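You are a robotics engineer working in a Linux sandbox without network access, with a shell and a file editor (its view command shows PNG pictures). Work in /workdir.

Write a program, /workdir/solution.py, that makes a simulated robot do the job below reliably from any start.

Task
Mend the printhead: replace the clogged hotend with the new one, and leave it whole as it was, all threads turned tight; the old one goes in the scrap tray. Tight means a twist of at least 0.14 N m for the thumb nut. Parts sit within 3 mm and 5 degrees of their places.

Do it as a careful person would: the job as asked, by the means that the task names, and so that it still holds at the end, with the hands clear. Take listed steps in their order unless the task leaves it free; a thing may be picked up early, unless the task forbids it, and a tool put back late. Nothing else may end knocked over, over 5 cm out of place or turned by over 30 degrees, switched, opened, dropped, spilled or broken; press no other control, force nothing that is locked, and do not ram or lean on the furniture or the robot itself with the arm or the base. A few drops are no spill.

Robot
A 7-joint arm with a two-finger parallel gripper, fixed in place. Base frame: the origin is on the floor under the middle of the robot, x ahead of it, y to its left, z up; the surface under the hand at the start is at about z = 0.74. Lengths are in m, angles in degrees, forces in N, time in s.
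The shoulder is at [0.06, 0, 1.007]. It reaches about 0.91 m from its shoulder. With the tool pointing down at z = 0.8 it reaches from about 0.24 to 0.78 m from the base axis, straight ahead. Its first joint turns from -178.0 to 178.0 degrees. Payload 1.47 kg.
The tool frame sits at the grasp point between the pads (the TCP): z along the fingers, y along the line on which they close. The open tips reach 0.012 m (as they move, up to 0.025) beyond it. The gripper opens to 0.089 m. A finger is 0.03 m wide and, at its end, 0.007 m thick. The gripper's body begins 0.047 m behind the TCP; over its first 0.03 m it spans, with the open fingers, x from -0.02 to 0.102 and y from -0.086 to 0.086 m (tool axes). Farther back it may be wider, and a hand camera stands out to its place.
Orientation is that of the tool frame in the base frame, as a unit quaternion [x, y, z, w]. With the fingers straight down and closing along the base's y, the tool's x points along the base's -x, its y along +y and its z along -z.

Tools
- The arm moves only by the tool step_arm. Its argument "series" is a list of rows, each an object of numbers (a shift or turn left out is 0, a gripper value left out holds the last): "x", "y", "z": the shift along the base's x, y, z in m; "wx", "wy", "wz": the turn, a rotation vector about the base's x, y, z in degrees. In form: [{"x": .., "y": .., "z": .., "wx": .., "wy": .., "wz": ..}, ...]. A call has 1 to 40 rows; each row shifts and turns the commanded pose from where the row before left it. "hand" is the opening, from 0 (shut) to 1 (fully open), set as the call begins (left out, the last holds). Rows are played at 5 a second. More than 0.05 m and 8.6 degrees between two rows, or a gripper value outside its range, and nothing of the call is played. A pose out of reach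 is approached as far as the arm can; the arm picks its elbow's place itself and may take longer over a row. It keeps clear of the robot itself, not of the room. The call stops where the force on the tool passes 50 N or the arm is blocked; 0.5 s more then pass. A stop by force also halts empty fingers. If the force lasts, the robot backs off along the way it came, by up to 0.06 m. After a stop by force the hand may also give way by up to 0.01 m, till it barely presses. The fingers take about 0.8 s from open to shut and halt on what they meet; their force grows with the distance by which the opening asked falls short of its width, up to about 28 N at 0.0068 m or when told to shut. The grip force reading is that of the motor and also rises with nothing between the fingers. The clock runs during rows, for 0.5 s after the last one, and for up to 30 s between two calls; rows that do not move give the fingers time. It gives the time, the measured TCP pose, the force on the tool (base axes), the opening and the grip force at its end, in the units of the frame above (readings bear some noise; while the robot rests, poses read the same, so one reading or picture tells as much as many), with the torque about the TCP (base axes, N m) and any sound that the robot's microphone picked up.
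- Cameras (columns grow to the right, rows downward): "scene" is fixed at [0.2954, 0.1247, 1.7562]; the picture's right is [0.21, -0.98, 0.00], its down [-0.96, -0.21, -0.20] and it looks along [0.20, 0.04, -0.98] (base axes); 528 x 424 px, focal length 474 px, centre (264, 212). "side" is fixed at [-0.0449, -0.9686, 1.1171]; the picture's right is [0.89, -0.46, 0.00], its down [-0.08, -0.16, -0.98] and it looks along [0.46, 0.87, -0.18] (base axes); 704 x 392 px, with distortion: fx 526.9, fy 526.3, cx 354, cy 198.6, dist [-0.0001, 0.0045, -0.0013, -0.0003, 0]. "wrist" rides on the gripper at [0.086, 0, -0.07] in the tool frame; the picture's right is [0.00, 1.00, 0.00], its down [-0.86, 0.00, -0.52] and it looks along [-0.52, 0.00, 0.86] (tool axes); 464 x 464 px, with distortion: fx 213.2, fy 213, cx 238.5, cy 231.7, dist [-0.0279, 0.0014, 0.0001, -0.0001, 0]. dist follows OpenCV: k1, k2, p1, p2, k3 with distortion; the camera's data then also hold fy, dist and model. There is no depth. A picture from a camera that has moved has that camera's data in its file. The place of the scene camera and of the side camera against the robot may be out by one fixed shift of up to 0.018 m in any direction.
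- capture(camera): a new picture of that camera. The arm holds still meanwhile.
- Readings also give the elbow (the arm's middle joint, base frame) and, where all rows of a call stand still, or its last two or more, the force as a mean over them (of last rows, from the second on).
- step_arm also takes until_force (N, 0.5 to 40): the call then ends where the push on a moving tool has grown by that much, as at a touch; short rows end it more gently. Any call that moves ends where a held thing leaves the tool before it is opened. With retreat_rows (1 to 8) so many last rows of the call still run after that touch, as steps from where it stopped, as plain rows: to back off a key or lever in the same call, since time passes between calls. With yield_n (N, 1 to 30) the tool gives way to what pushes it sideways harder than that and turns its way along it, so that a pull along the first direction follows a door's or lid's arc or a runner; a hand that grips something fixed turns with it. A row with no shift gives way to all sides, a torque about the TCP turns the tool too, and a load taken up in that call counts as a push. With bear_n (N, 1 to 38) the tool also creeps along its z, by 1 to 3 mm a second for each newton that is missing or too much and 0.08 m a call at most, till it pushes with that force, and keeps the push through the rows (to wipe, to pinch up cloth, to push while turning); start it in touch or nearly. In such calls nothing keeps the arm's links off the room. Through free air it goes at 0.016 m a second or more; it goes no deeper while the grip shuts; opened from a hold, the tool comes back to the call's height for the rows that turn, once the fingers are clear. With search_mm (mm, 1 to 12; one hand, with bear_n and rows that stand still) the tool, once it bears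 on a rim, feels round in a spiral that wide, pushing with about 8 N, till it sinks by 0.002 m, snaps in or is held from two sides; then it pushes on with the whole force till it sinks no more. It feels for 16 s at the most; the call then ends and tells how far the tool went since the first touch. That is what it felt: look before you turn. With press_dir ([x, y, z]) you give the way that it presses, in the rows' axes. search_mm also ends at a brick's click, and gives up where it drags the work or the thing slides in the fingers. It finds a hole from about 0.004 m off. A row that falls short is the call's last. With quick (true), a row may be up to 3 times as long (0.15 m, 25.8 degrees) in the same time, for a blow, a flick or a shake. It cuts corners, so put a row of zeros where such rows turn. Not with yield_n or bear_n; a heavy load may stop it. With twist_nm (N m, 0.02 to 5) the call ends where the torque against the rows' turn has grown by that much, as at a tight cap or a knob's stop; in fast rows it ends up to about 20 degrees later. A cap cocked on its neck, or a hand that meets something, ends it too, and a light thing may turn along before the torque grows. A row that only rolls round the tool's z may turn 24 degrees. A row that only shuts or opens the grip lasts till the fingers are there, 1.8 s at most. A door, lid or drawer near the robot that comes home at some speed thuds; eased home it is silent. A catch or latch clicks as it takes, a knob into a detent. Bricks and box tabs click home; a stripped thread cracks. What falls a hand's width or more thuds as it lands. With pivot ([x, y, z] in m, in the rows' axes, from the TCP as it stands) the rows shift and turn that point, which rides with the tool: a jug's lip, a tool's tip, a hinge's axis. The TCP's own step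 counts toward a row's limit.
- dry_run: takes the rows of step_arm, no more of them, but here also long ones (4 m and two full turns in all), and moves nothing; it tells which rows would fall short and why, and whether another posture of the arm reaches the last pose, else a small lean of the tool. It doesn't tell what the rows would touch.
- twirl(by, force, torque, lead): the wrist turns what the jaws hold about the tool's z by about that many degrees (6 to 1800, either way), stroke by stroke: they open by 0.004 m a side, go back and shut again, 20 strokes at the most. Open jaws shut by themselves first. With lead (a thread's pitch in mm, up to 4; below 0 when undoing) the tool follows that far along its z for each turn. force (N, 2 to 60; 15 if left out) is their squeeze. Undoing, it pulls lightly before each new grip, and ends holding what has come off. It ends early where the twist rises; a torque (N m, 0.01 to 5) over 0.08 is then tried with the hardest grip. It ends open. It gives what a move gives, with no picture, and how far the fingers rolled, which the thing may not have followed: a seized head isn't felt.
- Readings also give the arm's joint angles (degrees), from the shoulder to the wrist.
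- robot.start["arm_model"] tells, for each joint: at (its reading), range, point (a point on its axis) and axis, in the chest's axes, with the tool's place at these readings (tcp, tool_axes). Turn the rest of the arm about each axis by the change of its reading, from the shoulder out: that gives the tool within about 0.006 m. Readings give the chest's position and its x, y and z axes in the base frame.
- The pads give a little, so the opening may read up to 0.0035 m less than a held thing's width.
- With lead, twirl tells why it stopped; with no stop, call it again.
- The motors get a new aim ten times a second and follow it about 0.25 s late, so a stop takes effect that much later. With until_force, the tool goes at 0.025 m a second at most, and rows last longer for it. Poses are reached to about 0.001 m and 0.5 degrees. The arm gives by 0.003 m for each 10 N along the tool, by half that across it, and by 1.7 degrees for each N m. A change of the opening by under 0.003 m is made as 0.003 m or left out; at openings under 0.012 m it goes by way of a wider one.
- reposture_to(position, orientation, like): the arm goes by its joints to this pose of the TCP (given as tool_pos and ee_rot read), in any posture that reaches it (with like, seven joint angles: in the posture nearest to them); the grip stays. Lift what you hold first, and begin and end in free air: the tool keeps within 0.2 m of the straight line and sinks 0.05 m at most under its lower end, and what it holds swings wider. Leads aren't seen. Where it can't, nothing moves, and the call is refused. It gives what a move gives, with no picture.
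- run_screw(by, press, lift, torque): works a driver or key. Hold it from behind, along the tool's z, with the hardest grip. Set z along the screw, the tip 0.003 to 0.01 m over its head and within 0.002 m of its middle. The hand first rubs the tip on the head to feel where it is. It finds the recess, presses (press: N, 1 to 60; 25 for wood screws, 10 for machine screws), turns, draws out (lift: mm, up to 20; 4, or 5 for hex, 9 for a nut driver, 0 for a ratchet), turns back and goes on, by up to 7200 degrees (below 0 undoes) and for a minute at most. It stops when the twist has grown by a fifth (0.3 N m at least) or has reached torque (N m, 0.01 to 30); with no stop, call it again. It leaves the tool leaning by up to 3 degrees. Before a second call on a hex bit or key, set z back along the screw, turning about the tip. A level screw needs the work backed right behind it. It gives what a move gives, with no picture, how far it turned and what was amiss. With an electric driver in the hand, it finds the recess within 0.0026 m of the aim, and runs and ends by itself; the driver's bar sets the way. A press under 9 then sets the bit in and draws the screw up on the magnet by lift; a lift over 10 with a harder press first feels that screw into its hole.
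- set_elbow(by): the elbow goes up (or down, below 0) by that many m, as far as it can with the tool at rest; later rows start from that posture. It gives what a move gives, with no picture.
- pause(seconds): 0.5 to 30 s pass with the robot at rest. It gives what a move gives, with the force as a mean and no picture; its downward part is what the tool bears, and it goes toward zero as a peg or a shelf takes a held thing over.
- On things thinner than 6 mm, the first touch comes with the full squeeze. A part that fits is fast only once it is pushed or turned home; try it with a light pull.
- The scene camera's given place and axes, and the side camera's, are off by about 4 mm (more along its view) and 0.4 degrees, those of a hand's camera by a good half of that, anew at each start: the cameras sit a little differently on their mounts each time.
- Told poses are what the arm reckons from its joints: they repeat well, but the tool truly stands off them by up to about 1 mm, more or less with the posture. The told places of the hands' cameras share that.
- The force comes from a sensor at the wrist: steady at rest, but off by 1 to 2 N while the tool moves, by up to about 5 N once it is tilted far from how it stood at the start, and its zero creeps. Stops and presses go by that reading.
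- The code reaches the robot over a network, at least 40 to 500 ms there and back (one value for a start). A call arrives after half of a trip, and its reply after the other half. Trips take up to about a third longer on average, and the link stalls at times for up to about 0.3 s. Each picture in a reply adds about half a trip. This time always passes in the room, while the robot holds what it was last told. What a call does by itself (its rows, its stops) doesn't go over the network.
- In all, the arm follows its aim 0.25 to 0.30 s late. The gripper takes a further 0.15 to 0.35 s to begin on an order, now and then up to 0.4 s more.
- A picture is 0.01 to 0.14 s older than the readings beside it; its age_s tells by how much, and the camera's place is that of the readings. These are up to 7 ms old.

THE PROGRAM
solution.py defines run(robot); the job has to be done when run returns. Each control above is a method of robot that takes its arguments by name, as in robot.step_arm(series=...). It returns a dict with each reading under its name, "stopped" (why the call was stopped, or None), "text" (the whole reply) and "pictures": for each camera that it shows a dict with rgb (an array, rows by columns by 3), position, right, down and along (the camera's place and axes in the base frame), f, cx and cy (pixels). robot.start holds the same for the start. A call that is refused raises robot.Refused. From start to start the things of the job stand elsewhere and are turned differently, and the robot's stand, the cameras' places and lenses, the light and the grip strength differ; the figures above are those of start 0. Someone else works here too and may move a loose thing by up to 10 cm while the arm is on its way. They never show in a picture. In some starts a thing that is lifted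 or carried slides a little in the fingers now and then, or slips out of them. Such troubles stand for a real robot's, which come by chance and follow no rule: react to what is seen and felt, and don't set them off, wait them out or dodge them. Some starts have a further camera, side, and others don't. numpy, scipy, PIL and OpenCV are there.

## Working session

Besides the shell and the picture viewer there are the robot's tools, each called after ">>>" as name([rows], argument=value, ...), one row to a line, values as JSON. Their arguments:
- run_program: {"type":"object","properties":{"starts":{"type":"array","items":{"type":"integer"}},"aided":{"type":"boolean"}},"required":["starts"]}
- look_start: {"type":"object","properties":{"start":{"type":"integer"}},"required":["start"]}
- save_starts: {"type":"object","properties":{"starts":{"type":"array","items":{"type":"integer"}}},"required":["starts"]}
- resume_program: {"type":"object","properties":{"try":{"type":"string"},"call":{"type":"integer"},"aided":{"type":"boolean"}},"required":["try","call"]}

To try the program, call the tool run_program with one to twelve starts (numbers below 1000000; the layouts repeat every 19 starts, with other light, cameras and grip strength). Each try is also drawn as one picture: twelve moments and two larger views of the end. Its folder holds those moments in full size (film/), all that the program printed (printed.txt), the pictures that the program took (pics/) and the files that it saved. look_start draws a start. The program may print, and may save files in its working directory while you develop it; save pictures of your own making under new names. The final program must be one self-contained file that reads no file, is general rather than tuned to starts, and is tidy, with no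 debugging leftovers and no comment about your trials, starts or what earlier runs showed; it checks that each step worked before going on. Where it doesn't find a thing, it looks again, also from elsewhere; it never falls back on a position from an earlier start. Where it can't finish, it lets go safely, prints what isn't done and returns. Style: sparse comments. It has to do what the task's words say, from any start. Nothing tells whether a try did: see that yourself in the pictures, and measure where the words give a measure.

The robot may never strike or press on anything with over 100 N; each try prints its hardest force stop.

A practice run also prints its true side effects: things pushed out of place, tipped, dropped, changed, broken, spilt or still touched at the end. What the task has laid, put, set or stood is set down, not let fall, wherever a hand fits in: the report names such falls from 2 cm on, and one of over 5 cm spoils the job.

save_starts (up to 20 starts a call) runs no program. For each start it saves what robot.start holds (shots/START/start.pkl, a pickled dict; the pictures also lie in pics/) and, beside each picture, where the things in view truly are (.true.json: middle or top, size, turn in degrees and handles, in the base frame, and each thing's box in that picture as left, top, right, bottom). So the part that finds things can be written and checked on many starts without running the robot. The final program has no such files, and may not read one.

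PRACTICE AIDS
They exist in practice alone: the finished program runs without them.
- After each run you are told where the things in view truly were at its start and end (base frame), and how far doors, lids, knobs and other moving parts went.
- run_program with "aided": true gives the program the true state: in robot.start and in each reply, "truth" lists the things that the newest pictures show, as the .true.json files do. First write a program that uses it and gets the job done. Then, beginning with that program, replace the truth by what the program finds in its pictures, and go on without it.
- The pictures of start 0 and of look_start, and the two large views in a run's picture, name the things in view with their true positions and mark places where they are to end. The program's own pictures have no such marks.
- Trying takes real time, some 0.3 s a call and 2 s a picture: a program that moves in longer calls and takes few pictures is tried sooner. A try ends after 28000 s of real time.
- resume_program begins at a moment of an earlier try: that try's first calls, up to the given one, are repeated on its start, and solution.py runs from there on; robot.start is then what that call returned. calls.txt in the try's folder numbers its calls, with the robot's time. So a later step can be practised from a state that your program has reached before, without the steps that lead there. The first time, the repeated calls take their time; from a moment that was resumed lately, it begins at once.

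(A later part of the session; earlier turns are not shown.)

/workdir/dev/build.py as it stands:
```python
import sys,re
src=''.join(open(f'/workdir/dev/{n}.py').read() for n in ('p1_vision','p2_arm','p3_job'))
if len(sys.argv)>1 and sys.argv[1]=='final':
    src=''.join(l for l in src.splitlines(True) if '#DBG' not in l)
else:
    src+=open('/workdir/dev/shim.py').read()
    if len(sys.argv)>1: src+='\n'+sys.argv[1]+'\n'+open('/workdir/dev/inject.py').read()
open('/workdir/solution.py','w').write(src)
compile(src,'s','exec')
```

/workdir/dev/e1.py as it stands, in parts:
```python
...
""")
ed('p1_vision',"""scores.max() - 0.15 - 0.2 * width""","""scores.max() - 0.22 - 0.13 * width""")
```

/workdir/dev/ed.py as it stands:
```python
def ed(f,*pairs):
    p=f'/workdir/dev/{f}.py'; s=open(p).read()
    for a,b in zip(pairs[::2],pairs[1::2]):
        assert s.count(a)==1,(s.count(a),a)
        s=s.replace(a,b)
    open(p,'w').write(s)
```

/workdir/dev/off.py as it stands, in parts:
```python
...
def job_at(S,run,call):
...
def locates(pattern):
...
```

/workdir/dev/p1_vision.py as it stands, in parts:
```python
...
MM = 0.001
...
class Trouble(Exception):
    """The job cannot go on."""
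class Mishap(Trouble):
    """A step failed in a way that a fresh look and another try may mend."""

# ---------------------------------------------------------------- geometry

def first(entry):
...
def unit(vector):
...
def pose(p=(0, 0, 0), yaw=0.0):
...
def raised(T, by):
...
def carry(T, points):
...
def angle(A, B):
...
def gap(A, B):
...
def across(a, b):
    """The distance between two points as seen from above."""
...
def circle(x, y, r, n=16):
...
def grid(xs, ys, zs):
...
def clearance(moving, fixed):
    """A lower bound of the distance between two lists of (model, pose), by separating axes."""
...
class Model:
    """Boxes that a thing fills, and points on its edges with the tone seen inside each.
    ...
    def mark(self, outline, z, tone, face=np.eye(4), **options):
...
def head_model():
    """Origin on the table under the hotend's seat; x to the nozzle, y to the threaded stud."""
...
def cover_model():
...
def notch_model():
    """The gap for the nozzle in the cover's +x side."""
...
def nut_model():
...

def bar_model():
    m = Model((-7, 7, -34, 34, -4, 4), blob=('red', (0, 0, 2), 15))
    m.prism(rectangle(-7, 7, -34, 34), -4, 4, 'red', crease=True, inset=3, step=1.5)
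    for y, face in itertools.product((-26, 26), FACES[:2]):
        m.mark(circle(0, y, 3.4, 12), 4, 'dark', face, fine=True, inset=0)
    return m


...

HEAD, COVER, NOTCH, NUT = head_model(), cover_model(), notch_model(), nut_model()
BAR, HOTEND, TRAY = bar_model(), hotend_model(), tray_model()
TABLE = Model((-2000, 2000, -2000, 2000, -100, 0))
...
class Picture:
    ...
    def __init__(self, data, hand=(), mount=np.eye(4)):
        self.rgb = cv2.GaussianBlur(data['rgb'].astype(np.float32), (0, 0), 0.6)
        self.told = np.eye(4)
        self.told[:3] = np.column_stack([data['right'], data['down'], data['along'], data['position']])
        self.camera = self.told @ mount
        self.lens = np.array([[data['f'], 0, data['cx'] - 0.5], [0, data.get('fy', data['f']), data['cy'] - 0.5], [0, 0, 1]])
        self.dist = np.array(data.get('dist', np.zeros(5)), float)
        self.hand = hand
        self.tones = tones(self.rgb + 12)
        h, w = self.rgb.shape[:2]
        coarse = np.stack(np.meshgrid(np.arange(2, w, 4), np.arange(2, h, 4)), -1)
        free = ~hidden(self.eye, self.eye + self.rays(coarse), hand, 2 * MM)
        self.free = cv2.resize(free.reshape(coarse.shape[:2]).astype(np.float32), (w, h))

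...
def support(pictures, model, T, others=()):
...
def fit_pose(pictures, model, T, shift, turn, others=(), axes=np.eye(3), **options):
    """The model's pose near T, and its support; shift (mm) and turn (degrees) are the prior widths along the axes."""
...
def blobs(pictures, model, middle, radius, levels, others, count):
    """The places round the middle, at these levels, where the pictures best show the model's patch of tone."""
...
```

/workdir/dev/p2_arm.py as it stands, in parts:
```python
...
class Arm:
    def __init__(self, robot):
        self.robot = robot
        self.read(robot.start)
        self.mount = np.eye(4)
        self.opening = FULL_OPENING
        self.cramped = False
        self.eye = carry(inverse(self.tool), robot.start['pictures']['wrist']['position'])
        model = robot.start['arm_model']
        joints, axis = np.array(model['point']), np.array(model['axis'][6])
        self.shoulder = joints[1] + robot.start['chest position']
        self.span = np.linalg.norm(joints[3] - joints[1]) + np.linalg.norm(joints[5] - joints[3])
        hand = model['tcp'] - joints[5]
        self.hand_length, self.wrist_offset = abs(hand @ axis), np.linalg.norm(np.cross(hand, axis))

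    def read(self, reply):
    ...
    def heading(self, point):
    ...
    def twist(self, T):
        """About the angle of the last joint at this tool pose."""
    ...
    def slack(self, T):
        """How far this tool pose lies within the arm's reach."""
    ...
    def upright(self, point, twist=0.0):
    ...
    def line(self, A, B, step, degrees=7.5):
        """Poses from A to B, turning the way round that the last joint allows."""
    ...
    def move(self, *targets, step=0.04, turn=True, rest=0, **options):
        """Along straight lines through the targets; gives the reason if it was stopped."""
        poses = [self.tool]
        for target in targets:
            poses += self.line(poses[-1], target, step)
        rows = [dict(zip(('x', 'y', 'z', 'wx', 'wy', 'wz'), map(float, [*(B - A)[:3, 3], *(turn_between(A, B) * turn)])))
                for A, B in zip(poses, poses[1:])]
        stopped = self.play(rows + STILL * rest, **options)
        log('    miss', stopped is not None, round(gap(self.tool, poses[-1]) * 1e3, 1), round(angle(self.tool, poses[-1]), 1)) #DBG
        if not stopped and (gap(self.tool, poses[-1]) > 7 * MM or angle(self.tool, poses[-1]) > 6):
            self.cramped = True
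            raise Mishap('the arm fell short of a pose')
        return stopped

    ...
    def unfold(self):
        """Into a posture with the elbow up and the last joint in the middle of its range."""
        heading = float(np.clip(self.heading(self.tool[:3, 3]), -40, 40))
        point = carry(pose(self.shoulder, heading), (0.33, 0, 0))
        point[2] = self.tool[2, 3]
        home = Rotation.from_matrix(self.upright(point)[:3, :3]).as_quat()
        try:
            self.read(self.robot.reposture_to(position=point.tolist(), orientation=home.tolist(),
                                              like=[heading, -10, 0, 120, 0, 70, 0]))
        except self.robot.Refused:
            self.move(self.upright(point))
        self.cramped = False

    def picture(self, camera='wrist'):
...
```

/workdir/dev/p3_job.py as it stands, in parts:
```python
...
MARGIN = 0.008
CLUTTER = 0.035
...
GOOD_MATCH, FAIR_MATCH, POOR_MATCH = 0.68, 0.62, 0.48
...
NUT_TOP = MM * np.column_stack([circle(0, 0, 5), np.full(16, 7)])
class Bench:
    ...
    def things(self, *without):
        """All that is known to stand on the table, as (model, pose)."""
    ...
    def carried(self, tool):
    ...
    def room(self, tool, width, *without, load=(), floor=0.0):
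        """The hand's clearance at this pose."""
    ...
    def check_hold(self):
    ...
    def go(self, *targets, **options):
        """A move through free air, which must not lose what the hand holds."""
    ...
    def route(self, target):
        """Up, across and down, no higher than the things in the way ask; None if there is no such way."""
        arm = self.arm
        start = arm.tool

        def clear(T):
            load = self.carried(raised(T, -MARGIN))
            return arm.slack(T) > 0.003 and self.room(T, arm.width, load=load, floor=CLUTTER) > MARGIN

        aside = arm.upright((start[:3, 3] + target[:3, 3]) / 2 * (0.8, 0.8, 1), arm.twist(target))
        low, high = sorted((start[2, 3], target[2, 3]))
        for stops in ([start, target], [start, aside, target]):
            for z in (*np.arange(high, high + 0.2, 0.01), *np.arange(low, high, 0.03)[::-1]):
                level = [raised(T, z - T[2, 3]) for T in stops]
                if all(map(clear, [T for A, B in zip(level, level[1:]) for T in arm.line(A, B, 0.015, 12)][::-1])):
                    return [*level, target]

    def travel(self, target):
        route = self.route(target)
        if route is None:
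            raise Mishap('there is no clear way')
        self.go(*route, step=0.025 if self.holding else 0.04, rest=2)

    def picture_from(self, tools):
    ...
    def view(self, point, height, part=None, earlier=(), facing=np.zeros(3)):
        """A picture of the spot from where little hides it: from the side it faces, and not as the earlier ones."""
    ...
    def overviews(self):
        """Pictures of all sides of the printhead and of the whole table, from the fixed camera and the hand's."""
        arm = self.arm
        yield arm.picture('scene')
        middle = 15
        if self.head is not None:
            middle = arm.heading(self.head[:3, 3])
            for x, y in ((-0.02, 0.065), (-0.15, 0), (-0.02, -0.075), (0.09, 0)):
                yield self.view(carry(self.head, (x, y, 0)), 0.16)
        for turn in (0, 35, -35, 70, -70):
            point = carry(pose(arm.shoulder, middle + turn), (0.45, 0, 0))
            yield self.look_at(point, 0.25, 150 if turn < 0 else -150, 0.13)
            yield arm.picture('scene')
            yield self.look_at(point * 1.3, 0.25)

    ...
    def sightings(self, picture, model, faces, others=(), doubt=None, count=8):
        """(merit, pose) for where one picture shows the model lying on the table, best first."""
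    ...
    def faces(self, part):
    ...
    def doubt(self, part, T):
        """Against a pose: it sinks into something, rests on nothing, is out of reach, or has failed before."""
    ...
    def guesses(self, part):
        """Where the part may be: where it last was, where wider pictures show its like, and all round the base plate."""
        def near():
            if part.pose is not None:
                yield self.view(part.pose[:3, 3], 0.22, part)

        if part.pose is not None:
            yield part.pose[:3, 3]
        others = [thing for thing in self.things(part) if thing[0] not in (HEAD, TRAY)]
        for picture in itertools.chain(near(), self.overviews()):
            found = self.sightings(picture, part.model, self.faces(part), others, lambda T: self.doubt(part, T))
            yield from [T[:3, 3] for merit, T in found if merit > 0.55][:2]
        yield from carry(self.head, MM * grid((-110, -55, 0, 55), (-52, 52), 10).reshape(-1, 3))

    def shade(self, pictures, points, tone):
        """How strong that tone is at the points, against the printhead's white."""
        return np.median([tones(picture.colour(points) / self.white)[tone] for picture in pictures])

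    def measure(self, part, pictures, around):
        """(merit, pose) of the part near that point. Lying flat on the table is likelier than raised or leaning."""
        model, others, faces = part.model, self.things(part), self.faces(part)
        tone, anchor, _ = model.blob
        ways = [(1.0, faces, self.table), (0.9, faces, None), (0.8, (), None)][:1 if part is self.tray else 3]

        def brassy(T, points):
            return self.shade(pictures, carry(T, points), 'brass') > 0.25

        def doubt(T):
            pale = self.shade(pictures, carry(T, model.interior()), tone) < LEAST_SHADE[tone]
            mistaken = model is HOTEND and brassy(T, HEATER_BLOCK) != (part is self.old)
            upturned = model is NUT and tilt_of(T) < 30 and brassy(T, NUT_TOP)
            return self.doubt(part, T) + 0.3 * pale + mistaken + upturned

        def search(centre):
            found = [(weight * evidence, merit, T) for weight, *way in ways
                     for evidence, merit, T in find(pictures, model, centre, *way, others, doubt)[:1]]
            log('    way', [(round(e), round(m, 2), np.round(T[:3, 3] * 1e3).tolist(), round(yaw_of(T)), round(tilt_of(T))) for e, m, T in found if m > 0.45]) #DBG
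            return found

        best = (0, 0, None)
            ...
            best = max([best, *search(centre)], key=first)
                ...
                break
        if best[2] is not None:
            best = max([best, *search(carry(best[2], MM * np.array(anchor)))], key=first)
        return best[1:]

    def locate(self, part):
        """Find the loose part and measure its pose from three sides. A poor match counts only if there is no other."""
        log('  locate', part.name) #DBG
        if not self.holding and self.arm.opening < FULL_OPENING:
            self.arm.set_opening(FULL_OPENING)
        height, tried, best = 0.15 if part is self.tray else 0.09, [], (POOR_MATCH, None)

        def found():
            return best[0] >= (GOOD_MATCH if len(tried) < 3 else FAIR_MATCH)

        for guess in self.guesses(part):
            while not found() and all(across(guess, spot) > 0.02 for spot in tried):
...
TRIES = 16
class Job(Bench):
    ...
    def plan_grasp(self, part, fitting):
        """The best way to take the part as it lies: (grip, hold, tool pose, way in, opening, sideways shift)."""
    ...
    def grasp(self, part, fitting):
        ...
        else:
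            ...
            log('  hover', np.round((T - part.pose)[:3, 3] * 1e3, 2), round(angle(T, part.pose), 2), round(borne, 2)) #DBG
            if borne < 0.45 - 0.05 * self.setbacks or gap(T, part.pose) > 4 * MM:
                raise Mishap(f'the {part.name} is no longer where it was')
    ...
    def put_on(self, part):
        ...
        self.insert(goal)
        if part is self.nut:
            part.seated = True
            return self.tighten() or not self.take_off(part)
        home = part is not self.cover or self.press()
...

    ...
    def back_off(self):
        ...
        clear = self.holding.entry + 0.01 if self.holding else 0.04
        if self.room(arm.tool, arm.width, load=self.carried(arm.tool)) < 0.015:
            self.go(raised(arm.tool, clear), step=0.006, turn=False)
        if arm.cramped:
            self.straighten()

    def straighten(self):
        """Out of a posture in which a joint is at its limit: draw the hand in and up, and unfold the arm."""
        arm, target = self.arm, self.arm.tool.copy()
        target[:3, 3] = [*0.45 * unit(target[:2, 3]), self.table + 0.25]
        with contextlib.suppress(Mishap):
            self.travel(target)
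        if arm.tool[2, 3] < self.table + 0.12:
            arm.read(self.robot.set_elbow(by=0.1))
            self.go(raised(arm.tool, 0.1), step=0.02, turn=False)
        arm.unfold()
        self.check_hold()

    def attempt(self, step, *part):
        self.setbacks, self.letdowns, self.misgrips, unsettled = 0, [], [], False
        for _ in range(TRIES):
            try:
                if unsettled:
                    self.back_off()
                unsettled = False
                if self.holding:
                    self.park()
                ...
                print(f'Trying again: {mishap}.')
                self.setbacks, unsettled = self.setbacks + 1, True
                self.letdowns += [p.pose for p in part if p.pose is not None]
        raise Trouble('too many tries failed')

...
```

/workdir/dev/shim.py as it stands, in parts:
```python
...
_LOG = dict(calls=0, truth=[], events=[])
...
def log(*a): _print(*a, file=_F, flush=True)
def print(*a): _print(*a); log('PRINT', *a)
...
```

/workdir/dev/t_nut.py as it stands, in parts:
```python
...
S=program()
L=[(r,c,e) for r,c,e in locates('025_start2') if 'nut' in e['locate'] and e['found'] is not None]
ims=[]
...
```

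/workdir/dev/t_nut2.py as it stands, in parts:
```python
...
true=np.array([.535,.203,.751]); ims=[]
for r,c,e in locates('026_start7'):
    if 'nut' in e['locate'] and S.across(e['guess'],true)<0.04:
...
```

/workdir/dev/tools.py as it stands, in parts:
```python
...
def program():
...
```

View /workdir/pics/v.png

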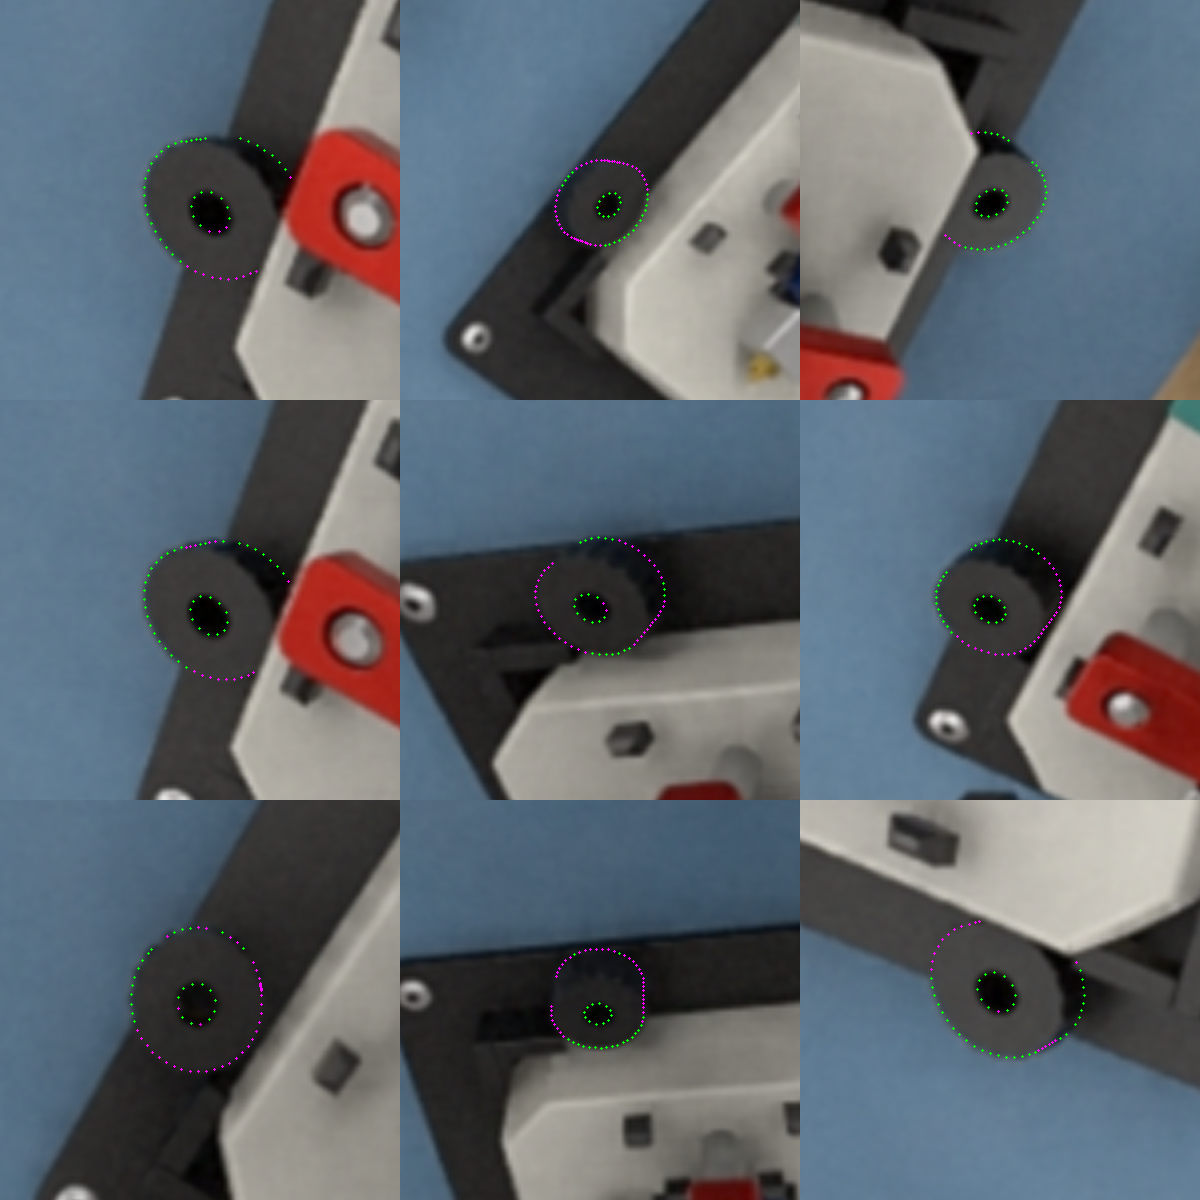

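```bash
cd /workdir/dev && export OMP_NUM_THREADS=1 OPENBLAS_NUM_THREADS=1 && cat > t_nut3.py <<'E'
from off import *
S=program()
B=S.Model((-1,1,-1,1,0,1),blob=('dark',(0,0,7),2.5)); B.mark(S.circle(0,0,3,24),7,'dark',inset=0)
true=np.array([.535,.203,.751])
for r,c,e in list(locates('026_start7'))+list(locates('025_start2')):
    if 'nut' in e['locate'] and S.gap(S.pose(e['guess']),e['head'])<0.16:
        J,part,pics,e=job_at(S,r,c); o=J.things(part); out=[]
        for b in S.blobs(pics,B,e['guess'],0.07,[J.table+0.018],o,4):
            T,s=S.fit_pose(pics,B,S.pose(b-0.007*S.Z),(3,3,0.3),(0,0,0),o)
            out.append((round(S.gap(T,S.pose(true))*1e3),round(s,2),round(S.support(pics,S.NUT,T,o),2),J.doubt(part,T)))
        print(r,c,round(S.across(e['guess'],true)*1e3),str(out).replace('np.float64',''))
E
python3 t_nut3.py | cut -c1-200 | head -70
```

```text
026_start7 220 113 [(112, (0.43), (0.47), 0.0), (46, (0.23), (0.13), 0.0), (54, (0.35), (0.1), 0.0), (55, (0.26), (0.11), 0.0)]
026_start7 246 111 [(109, (0.46), (0.49), 0.0), (44, (0.26), (0.16), 0.0), (185, (0.32), (0.1), 0.25), (47, (0.15), (0.1), 0.0)]
026_start7 425 65 [(1, (0.84), (0.61), 0.0), (12, (0.29), (0.15), 0.25), (36, (0.21), (0.07), 0.25), (42, (0.28), (0.15), 0.25)]
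026_start7 431 0 [(1, (0.9), (0.61), 0.0), (13, (0.41), (0.2), 0.0), (13, (0.24), (0.15), 0.25), (27, (0.24), (0.12), 0.0)]
026_start7 437 74 [(104, (0.3), (0.15), 0.25), (35, (0.18), (0.16), 0.25), (107, (0.22), (0.13), 0.0), (96, (0.43), (0.21), 0.25)]
026_start7 443 106 [(161, (0.19), (0.11), 0.25), (149, (0.26), (0.14), 0.25), (116, (0.3), (0.14), 0.0), (142, (0.27), (0.09), 0.0)]
026_start7 523 9 [(1, (0.91), (0.52), 0.0), (14, (0.42), (0.24), 0.0), (37, (0.21), (0.14), 0.25), (47, (0.23), (0.15), 0.25)]
026_start7 532 164 [(121, (0.16), (0.07), 0.0), (107, (0.07), (0.04), 0.0), (94, (0.07), (0.02), 0.0), (188, (0.26), (0.11), 0.0)]
026_start7 539 7 [(1, (0.87), (0.46), 0.0), (12, (0.36), (0.19), 0.25), (26, (0.28), (0.19), 0.25), (13, (0.3), (0.14), 0.0)]
026_start7 665 7 [(1, (0.87), (0.36), 0.0), (26, (0.53), (0.24), 0.25), (13, (0.36), (0.18), 0.0), (13, (0.55), (0.19), 0.25)]
026_start7 674 199 [(127, (0.28), (0.1), 0.0), (131, (0.21), (0.08), 0.0), (134, (0.17), (0.03), 0.0), (213, (0.23), (0.06), 0.0)]
026_start7 680 175 [(110, (0.41), (0.21), 0.25), (97, (0.47), (0.35), 0.25), (107, (0.32), (0.16), 0.25), (105, (0.24), (0.1), 0.0)]
026_start7 686 102 [(53, (0.3), (0.13), 0.25), (107, (0.31), (0.24), 0.25), (111, (0.24), (0.14), 0.0), (96, (0.4), (0.21), 0.25)]
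026_start7 803 7 [(1, (0.9), (0.55), 0.0), (13, (0.36), (0.18), 0.0), (12, (0.38), (0.2), 0.25), (36, (0.31), (0.18), 0.25)]
026_start7 809 30 [(1, (0.93), (0.45), 0.0), (96, (0.44), (0.15), 0.25), (13, (0.41), (0.25), 0.0), (26, (0.6), (0.25), 0.25)]
026_start7 903 7 [(1, (0.93), (0.51), 0.0), (14, (0.31), (0.14), 0.0), (12, (0.33), (0.24), 0.25), (69, (0.13), (0.09), 0.0)]
026_start7 912 131 [(143, (0.5), (0.19), 0.25), (101, (0.41), (0.11), 0.25), (116, (0.44), (0.14), 0.25), (103, (0.3), (0.12), 0.25)]
026_start7 918 135 [(151, (0.53), (0.31), 0.25), (163, (0.19), (0.13), 0.0), (119, (0.43), (0.17), 0.25), (128, (0.18), (0.12), 0.0)]
026_start7 924 111 [(97, (0.45), (0.27), 0.25), (106, (0.27), (0.16), 0.25), (107, (0.24), (0.16), 0.25), (108, (0.22), (0.08), 0.0)]
026_start7 930 102 [(108, (0.25), (0.17), 0.25), (114, (0.29), (0.16), 0.0), (107, (0.36), (0.2), 0.0), (107, (0.22), (0.16), 0.0)]
026_start7 1050 134 [(119, (0.46), (0.26), 0.25), (108, (0.2), (0.11), 0.25), (78, (0.2), (0.09), 0.0), (88, (0.19), (0.13), 0.0)]
026_start7 1056 171 [(151, (0.35), (0.24), 0.25), (159, (0.35), (0.13), 0.25), (182, (0.33), (0.1), 0.0), (156, (0.22), (0.12), 0.25)]
026_start7 1062 156 [(162, (0.19), (0.1), 0.25), (151, (0.39), (0.27), 0.25), (135, (0.19), (0.13), 0.0), (129, (0.2), (0.18), 0.0)]
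026_start7 1068 79 [(14, (0.31), (0.17), 0.0), (117, (0.57), (0.27), 0.25), (45, (0.14), (0.07), 0.0), (73, (0.19), (0.1), 0.0)]
026_start7 1074 103 [(151, (0.4), (0.24), 0.25), (119, (0.75), (0.27), 0.25), (145, (0.28), (0.1), 0.25), (154, (0.24), (0.15), 0.25)]
026_start7 1080 148 [(120, (0.46), (0.18), 0.25), (131, (0.34), (0.15), 0.25), (152, (0.44), (0.25), 0.25), (155, (0.17), (0.08), 0.25)]
026_start7 1086 110 [(98, (0.43), (0.24), 0.25), (107, (0.24), (0.15), 0.25), (133, (0.17), (0.04), 0.0), (148, (0.25), (0.19), 0.0)]
026_start7 1092 31 [(1, (0.94), (0.49), 0.0), (13, (0.31), (0.26), 0.0), (79, (0.56), (0.19), 0.25), (37, (0.17), (0.12), 0.25)]
026_start7 1101 4 [(1, (0.86), (0.43), 0.0), (12, (0.38), (0.2), 0.25), (27, (0.54), (0.28), 0.25), (34, (0.3), (0.1), 0.25)]
026_start7 1110 138 [(97, (0.27), (0.18), 0.25), (111, (0.19), (0.12), 0.0), (110, (0.15), (0.17), 0.0), (139, (0.22), (0.14), 0.0)]
026_start7 1116 110 [(118, (0.36), (0.22), 0.25), (163, (0.28), (0.12), 0.25), (154, (0.31), (0.19), 0.25), (152, (0.46), (0.26), 0.25)]
026_start7 1122 156 [(167, (0.25), (0.12), 0.0), (177, (0.32), (0.13), 0.0), (156, (0.3), (0.12), 0.25), (192, (0.16), (0.04), 0.0)]
026_start7 1128 147 [(158, (0.2), (0.13), 0.25), (150, (0.28), (0.13), 0.25), (151, (0.33), (0.24), 0.25), (140, (0.12), (0.11), 0.0)]
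026_start7 1209 4 [(1, (0.88), (0.49), 0.0), (26, (0.57), (0.29), 0.25), (12, (0.43), (0.17), 0.25), (14, (0.31), (0.18), 0.0)]
026_start7 1218 202 [(208, (0.2), (0.12), 0.0), (125, (0.13), (0.05), 0.0), (198, (0.23), (0.11), 0.0), (128, (0.11), (0.03), 0.0)]
026_start7 1253 4 [(1, (0.89), (0.4), 0.0), (14, (0.35), (0.2), 0.0), (12, (0.43), (0.2), 0.25), (34, (0.27), (0.12), 0.0)]
026_start7 1387 134 [(131, (0.23), (0.14), 0.25), (96, (0.04), (0.08), 0.0), (157, (0.14), (0.1), 0.25), (140, (0.22), (0.16), 0.25)]
026_start7 1393 149 [(119, (0.33), (0.19), 0.25), (152, (0.54), (0.31), 0.25), (154, (0.36), (0.2), 0.25), (164, (0.28), (0.1), 0.25)]
026_start7 1399 135 [(130, (0.38), (0.16), 0.25), (130, (0.22), (0.17), 0.25), (151, (0.3), (0.22), 0.25), (159, (0.3), (0.19), 0.25)]
026_start7 1405 119 [(151, (0.39), (0.23), 0.25), (142, (0.4), (0.14), 0.25), (155, (0.29), (0.14), 0.25), (161, (0.23), (0.13), 0.25)]
026_start7 1411 171 [(175, (0.3), (0.1), 0.0), (155, (0.28), (0.16), 0.25), (152, (0.44), (0.27), 0.25), (145, (0.45), (0.17), 0.25)]
026_start7 1417 79 [(14, (0.32), (0.11), 0.0), (118, (0.69), (0.27), 0.25), (72, (0.21), (0.1), 0.0), (45, (0.1), (0.07), 0.0)]
026_start7 1423 133 [(151, (0.48), (0.34), 0.25), (157, (0.28), (0.14), 0.25), (177, (0.3), (0.12), 0.0), (132, (0.24), (0.19), 0.0)]
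026_start7 1429 24 [(1, (0.89), (0.41), 0.0), (26, (0.66), (0.33), 0.25), (12, (0.4), (0.22), 0.25), (13, (0.31), (0.26), 0.0)]
026_start7 1435 110 [(98, (0.51), (0.33), 0.25), (109, (0.24), (0.13), 0.25), (135, (0.2), (0.14), 0.0), (48, (0.43), (0.16), 0.25)]
026_start7 1441 31 [(1, (0.94), (0.45), 0.0), (12, (0.34), (0.2), 0.25), (14, (0.36), (0.15), 0.0), (29, (0.22), (0.11), 0.0)]
026_start7 1447 111 [(97, (0.46), (0.29), 0.25), (109, (0.32), (0.1), 0.25), (124, (0.31), (0.12), 0.0), (115, (0.19), (0.15), 0.0)]
026_start7 1465 147 [(159, (0.37), (0.15), 0.25), (119, (0.48), (0.31), 0.25), (176, (0.23), (0.07), 0.0), (131, (0.26), (0.14), 0.25)]
026_start7 1471 139 [(150, (0.54), (0.35), 0.25), (171, (0.29), (0.1), 0.0), (109, (0.22), (0.17), 0.25), (134, (0.22), (0.11), 0.0)]
026_start7 1568 147 [(119, (0.69), (0.33), 0.25), (130, (0.25), (0.15), 0.25), (178, (0.21), (0.07), 0.0), (167, (0.21), (0.12), 0.0)]
026_start7 1574 120 [(119, (0.47), (0.26), 0.25), (161, (0.18), (0.09), 0.25), (151, (0.5), (0.3), 0.25), (142, (0.4), (0.14), 0.25)]
026_start7 1589 210 [(262, (0.21), (0.06), 0.25), (162, (0.26), (0.08), 0.25), (209, (0.21), (0.13), 0.0), (226, (0.17), (0.11), 0.0)]
026_start7 1632 147 [(129, (0.44), (0.2), 0.25), (150, (0.3), (0.19), 0.25), (119, (0.5), (0.29), 0.25), (165, (0.16), (0.13), 0.25)]
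026_start7 1790 90 [(114, (0.16), (0.14), 0.0), (96, (0.34), (0.19), 0.25), (115, (0.24), (0.19), 0.0), (110, (0.22), (0.17), 0.0)]
026_start7 1796 134 [(118, (0.27), (0.2), 0.25), (157, (0.27), (0.12), 0.25), (108, (0.2), (0.13), 0.25), (88, (0.24), (0.12), 0.0)]
026_start7 1802 130 [(142, (0.26), (0.13), 0.25), (118, (0.26), (0.13), 0.25), (141, (0.35), (0.11), 0.0), (115, (0.19), (0.14), 0.25)]
026_start7 1808 58 [(1, (0.83), (0.45), 0.0), (118, (0.53), (0.25), 0.25), (14, (0.34), (0.15), 0.0), (100, (0.24), (0.1), 0.25)]
026_start7 1814 20 [(1, (0.91), (0.47), 0.0), (14, (0.44), (0.2), 0.0), (13, (0.45), (0.24), 0.25), (26, (0.39), (0.23), 0.25)]
026_start7 1820 20 [(1, (0.87), (0.44), 0.0), (12, (0.42), (0.21), 0.25), (26, (0.38), (0.23), 0.25), (44, (0.4), (0.13), 0.0)]
026_start7 1826 171 [(172, (0.19), (0.11), 0.0), (159, (0.31), (0.13), 0.25), (146, (0.17), (0.11), 0.25), (130, (0.04), (0.1), 0.0)]
026_start7 1832 79 [(13, (0.44), (0.26), 0.0), (35, (0.2), (0.13), 0.0), (116, (0.37), (0.23), 0.25), (106, (0.29), (0.15), 0.25)]
026_start7 1838 133 [(151, (0.45), (0.3), 0.25), (156, (0.31), (0.17), 0.25), (116, (0.59), (0.17), 0.25), (143, (0.39), (0.2), 0.25)]
026_start7 1844 153 [(152, (0.53), (0.33), 0.25), (167, (0.24), (0.17), 0.0), (144, (0.27), (0.17), 0.0), (158, (0.23), (0.15), 0.0)]
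026_start7 1850 110 [(109, (0.17), (0.12), 0.25), (142, (0.25), (0.13), 0.0), (115, (0.22), (0.11), 0.0), (97, (0.24), (0.19), 0.25)]
026_start7 1856 111 [(108, (0.25), (0.12), 0.25), (102, (0.39), (0.15), 0.25), (102, (0.44), (0.16), 0.25), (108, (0.47), (0.19), 0.25)]
026_start7 1875 154 [(151, (0.34), (0.23), 0.25), (168, (0.21), (0.15), 0.0), (155, (0.23), (0.11), 0.25), (130, (0.38), (0.16), 0.25)]
026_start7 1881 108 [(98, (0.56), (0.3), 0.25), (107, (0.39), (0.17), 0.25), (109, (0.25), (0.07), 0.25), (43, (0.65), (0.15), 0.25)]
026_start7 1887 110 [(102, (0.35), (0.17), 0.25), (106, (0.16), (0.15), 0.0), (96, (0.44), (0.25), 0.25), (111, (0.18), (0.19), 0.0)]
026_start7 1893 99 [(109, (0.2), (0.12), 0.25), (97, (0.28), (0.23), 0.25), (114, (0.19), (0.15), 0.0), (107, (0.17), (0.15), 0.0)]
026_start7 1902 191 [(160, (0.36), (0.18), 0.25), (235, (0.2), (0.11), 0.0), (221, (0.16), (0.1), 0.0), (205, (0.17), (0.07), 0.0)]
```

```bash
cd /workdir/dev && export OMP_NUM_THREADS=1 OPENBLAS_NUM_THREADS=1 && cat > e2.py <<'E'
from ed import ed
ed('p1_vision',
"""# ---------------------------------------------------------------- geometry
""","""class Cramp(Mishap):
    \"\"\"The arm fell short of a pose.\"\"\"


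# ---------------------------------------------------------------- geometry
""",
"""def bar_model():""","""def bore_model():
    m = Model((-3, 3, -3, 3, -7, 7), blob=('dark', (0, 0, 7), 2.5))
    m.mark(circle(0, 0, 3, 24), 7, 'dark', inset=0)
    return m


def bar_model():""",
"""HEAD, COVER, NOTCH, NUT = head_model(), cover_model(), notch_model(), nut_model()
""","""HEAD, COVER, NOTCH, NUT, BORE = head_model(), cover_model(), notch_model(), nut_model(), bore_model()
""")
ed('p2_arm',
"""        self.cramped = False
        self.eye""","""        self.eye""",
"""> 7 * MM or angle(self.tool, poses[-1]) > 6):
            self.cramped = True
            raise Mishap(""","""> 0.014 or angle(self.tool, poses[-1]) > 8):
            raise Cramp(""",
"""            self.move(self.upright(point))
        self.cramped = False
""","""            self.move(self.upright(point))
""")
ed('p3_job',
"""            return arm.slack(T) > 0.003 and self.room(T, arm.width, load=load, floor=CLUTTER) > MARGIN

        aside = arm.upright((start[:3, 3] + target[:3, 3]) / 2 * (0.8, 0.8, 1), arm.twist(target))
""","""            return within(T) and self.room(T, arm.width, load=load, floor=CLUTTER) > MARGIN

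        def within(T):
            return arm.slack(T) > min(0.005, arm.slack(start) - MM) and np.hypot(*T[:2, 3]) > min(0.25, near - MM)

        near, middle = np.hypot(*start[:2, 3]), (start + target)[:3, 3] / 2
        aside = arm.upright(middle * max(0.8, 0.38 / np.hypot(*middle[:2])), arm.twist(target))
""",
"""                if all(map(clear, [T for A, B in zip(level, level[1:]) for T in arm.line(A, B, 0.015, 12)][::-1])):
                    return [*level, target]

    def travel(self, target):
        route = self.route(target)
        if route is None:
            raise Mishap('there is no clear way')
        self.go(*route, step=0.025 if self.holding else 0.04, rest=2)
""","""                way = [T for A, B in zip(level, level[1:]) for T in arm.line(A, B, 0.015, 12)]
                if within(level[0]) and all(map(clear, way[::-1])):
                    return [*level, target]

    def follow_route(self, target):
        route = self.route(target)
        if route is None:
            raise Mishap('there is no clear way')
        self.go(*route, step=0.025 if self.holding else 0.04, rest=2)

    def straighten(self):
        \"\"\"Out of a posture with a joint at its limit: draw the hand in and up, and unfold the arm.\"\"\"
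        arm, target = self.arm, self.arm.tool.copy()
        target[:3, 3] = [*0.45 * unit(target[:2, 3]), self.table + 0.25]
        with contextlib.suppress(Mishap):
            self.follow_route(target)
        if arm.tool[2, 3] < self.table + 0.12:
            arm.read(self.robot.set_elbow(by=0.1))
            self.go(raised(arm.tool, self.table + 0.13 - arm.tool[2, 3]), step=0.02, turn=False)
        arm.unfold()
        self.check_hold()

    def travel(self, target):
        try:
            self.follow_route(target)
        except Cramp:
            log('CRAMP') #DBG
            self.straighten()
            self.follow_route(target)
""",
"""        if arm.cramped:
            self.straighten()

    def straighten(self):
        \"\"\"Out of a posture in which a joint is at its limit: draw the hand in and up, and unfold the arm.\"\"\"
        arm, target = self.arm, self.arm.tool.copy()
        target[:3, 3] = [*0.45 * unit(target[:2, 3]), self.table + 0.25]
        with contextlib.suppress(Mishap):
            self.travel(target)
        if arm.tool[2, 3] < self.table + 0.12:
            arm.read(self.robot.set_elbow(by=0.1))
            self.go(raised(arm.tool, 0.1), step=0.02, turn=False)
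        arm.unfold()
        self.check_hold()
""","",
"""        if self.room(arm.tool, arm.width, load=self.carried(arm.tool)) < 0.015:
            self.go(raised(arm.tool, clear), step=0.006, turn=False)
""","""        if self.room(arm.tool, arm.width, load=self.carried(arm.tool)) < 0.015:
            with contextlib.suppress(Cramp):
                self.go(raised(arm.tool, clear), step=0.006, turn=False)
""",
"""        self.setbacks, self.letdowns, self.misgrips, unsettled = 0, [], [], False
        for _ in range(TRIES):
            try:
                if unsettled:
                    self.back_off()
                unsettled = False
""","""        self.setbacks, self.letdowns, self.misgrips, trouble = 0, [], [], None
        for _ in range(TRIES):
            try:
                if trouble:
                    self.back_off()
                if isinstance(trouble, Cramp):
                    self.straighten()
                trouble = None
""",
"""                self.setbacks, unsettled = self.setbacks + 1, True
""","""                self.setbacks, trouble = self.setbacks + 1, mishap
""",
# search order
"""        \"\"\"Pictures of all sides of the printhead and of the whole table, from the fixed camera and the hand's.\"\"\"
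        arm = self.arm
        yield arm.picture('scene')
        middle = 15
        if self.head is not None:
            middle = arm.heading(self.head[:3, 3])
            for x, y in ((-0.02, 0.065), (-0.15, 0), (-0.02, -0.075), (0.09, 0)):
                yield self.view(carry(self.head, (x, y, 0)), 0.16)
        for turn""","""        \"\"\"Pictures of the whole table, from the hand's camera and the fixed one.\"\"\"
        arm = self.arm
        middle = 15 if self.head is None else arm.heading(self.head[:3, 3])
        for turn""",
"""        def near():
            if part.pose is not None:
                yield self.view(part.pose[:3, 3], 0.22, part)

        if part.pose is not None:
            yield part.pose[:3, 3]
        others = [thing for thing in self.things(part) if thing[0] not in (HEAD, TRAY)]
        for picture in itertools.chain(near(), self.overviews()):
            found = self.sightings(picture, part.model, self.faces(part), others, lambda T: self.doubt(part, T))
            yield from [T[:3, 3] for merit, T in found if merit > 0.55][:2]
        yield from carry(self.head, MM * grid((-110, -55, 0, 55), (-52, 52), 10).reshape(-1, 3))
""","""        others = [thing for thing in self.things(part) if thing[0] not in (HEAD, TRAY)]

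        def shown_in(picture):
            found = self.sightings(picture, part.model, self.faces(part), others, lambda T: self.doubt(part, T))
            return [T[:3, 3] for merit, T in found if merit > 0.55][:2]

        if part.pose is not None:
            yield part.pose[:3, 3]
            yield from shown_in(self.view(part.pose[:3, 3], 0.22, part))
        yield from shown_in(self.arm.picture('scene'))
        for x, y in ((-0.02, 0.065), (-0.15, 0), (-0.02, -0.075), (0.09, 0)):
            yield from shown_in(self.view(carry(self.head, (x, y, 0)), 0.16))
        if part is not self.tray:
            yield from carry(self.head, MM * grid((50, -25, -100), (-52, 52), 10).reshape(-1, 3))
        for picture in self.overviews():
            yield from shown_in(picture)
""",
"""Where the part may be: where it last was, where wider pictures show its like, and all round the base plate.""",
"""Where the part may be: where it last was, where wider pictures show its like, and on the base plate.""",
"""        if best[2] is not None:
            best = max([best, *search(carry(best[2], MM * np.array(anchor)))], key=first)
        return best[1:]
""","""        if best[2] is not None:
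            best = max([best, *search(carry(best[2], MM * np.array(anchor)))], key=first)
        if model is NUT and best[1] < GOOD_MATCH:
            return max([best[1:], *self.nuts_on_plate(pictures, around)], key=first)
        return best[1:]

    def nuts_on_plate(self, pictures, around):
        \"\"\"(merit, pose) by the nut's bore, which is nearly all that shows of it on the dark base plate.\"\"\"
        others = self.things(self.nut)
        for bore in blobs(pictures, BORE, around, 0.07, [self.table + 0.018], others, 3):
            T, borne = fit_pose(pictures, BORE, pose(bore - 0.007 * Z), (3, 3, 0.3), (0, 0, 0), others)
            upturned = self.shade(pictures, carry(T, NUT_TOP), 'brass') > 0.25
            if clearance([(NUT, T)], [(HEAD, self.head)]) < 2 * MM and not upturned:
                yield 0.7 * borne + 0.3 * support(pictures, NUT, T, others) - self.doubt(self.nut, T), T
""",
"""            if borne < 0.45 - 0.05 * self.setbacks or""","""            if part is self.nut:
                borne = max(borne, support([picture], BORE, T, self.things(part)) - 0.2)
            if borne < 0.45 - 0.05 * self.setbacks or""")
E
python3 e2.py && sed -n '/def find_head/,/raise Trouble/p' p3_job.py && cat > t4.py <<'E'
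from off import *
import multiprocessing as mp
S=program(); true=np.array([.535,.203,.751])
def one(a):
    J,part,pics,e=job_at(S,*a); m,T=J.measure(part,pics,e['guess'])
    return a,round(float(m),2),T is not None and round(S.gap(T,S.pose(true))*1e3,1)
L=[(r,c) for r,c,e in locates('026_start7') if 'nut' in e['locate'] and S.across(e['guess'],true)<0.066][:8]
with mp.Pool(2) as P:
    for r in P.imap(one,L): print(r)
J,part,pics,e=job_at(S,'026_start7',431); part.pose=S.pose((.5346,.2035,.751)); t=time.time()
S.log=print
p=J.plan_grasp(part,True); print(p[0].width,np.round(p[1],3),np.round(p[2],3),p[4:],time.time()-t)
E
python3 t4.py
```

```text
    def find_head(self):
        start = self.robot.start['pictures']
        fingers = [(hand_model(self.arm.width, whole=False), self.arm.tool)]
        pictures = [] if self.setbacks else [Picture(start['scene']), Picture(start['wrist'], fingers)]
        self.arm.set_opening(FULL_OPENING)
        self.arm.unfold()
        for picture in itertools.chain(pictures, self.overviews()):
            for merit, T in self.sightings(picture, HEAD, FACES[:1], count=16)[:1]:
                if merit > 0.42 and self.survey(T):
                    return True
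        raise Trouble('the printhead was not found')
(('026_start7', 425), 0.77, np.float64(0.6))
(('026_start7', 431), 0.81, np.float64(0.6))
(('026_start7', 523), 0.79, np.float64(0.5))
(('026_start7', 539), 0.74, np.float64(0.7))
(('026_start7', 665), 0.72, np.float64(0.6))
(('026_start7', 803), 0.8, np.float64(0.8))
(('026_start7', 809), 0.78, np.float64(0.8))
(('026_start7', 903), 0.8, np.float64(1.0))
0.0198 [[ 1.    -0.     0.     0.009]
 [-0.    -1.     0.     0.   ]
 [ 0.     0.    -1.     0.021]
 [ 0.     0.     0.     1.   ]] [[ 1.    -0.     0.     0.526]
 [-0.    -1.     0.     0.204]
 [ 0.     0.    -1.     0.772]
 [ 0.     0.     0.     1.   ]] (0.033800000000000004, 0.0) 11.336812973022461
```

```bash
cd /workdir/dev && python3 - <<'E'
from ed import ed
ed('shim',"""    if 'truth' in reply:""","""    if reply['t'] > 2600 and not _LOG.get('late'):
        _LOG['late'] = True
        raise Trouble('DEV time limit')
    if 'truth' in reply:""")
E
python3 build.py "INJECT={'cover':0.4,'thumb nut':0.6,'clamp bar':0.4,'new hotend':0.6,'clogged hotend':0.3}; PLATE=0.3; FLIP={}"
```

```text
(no output)
```

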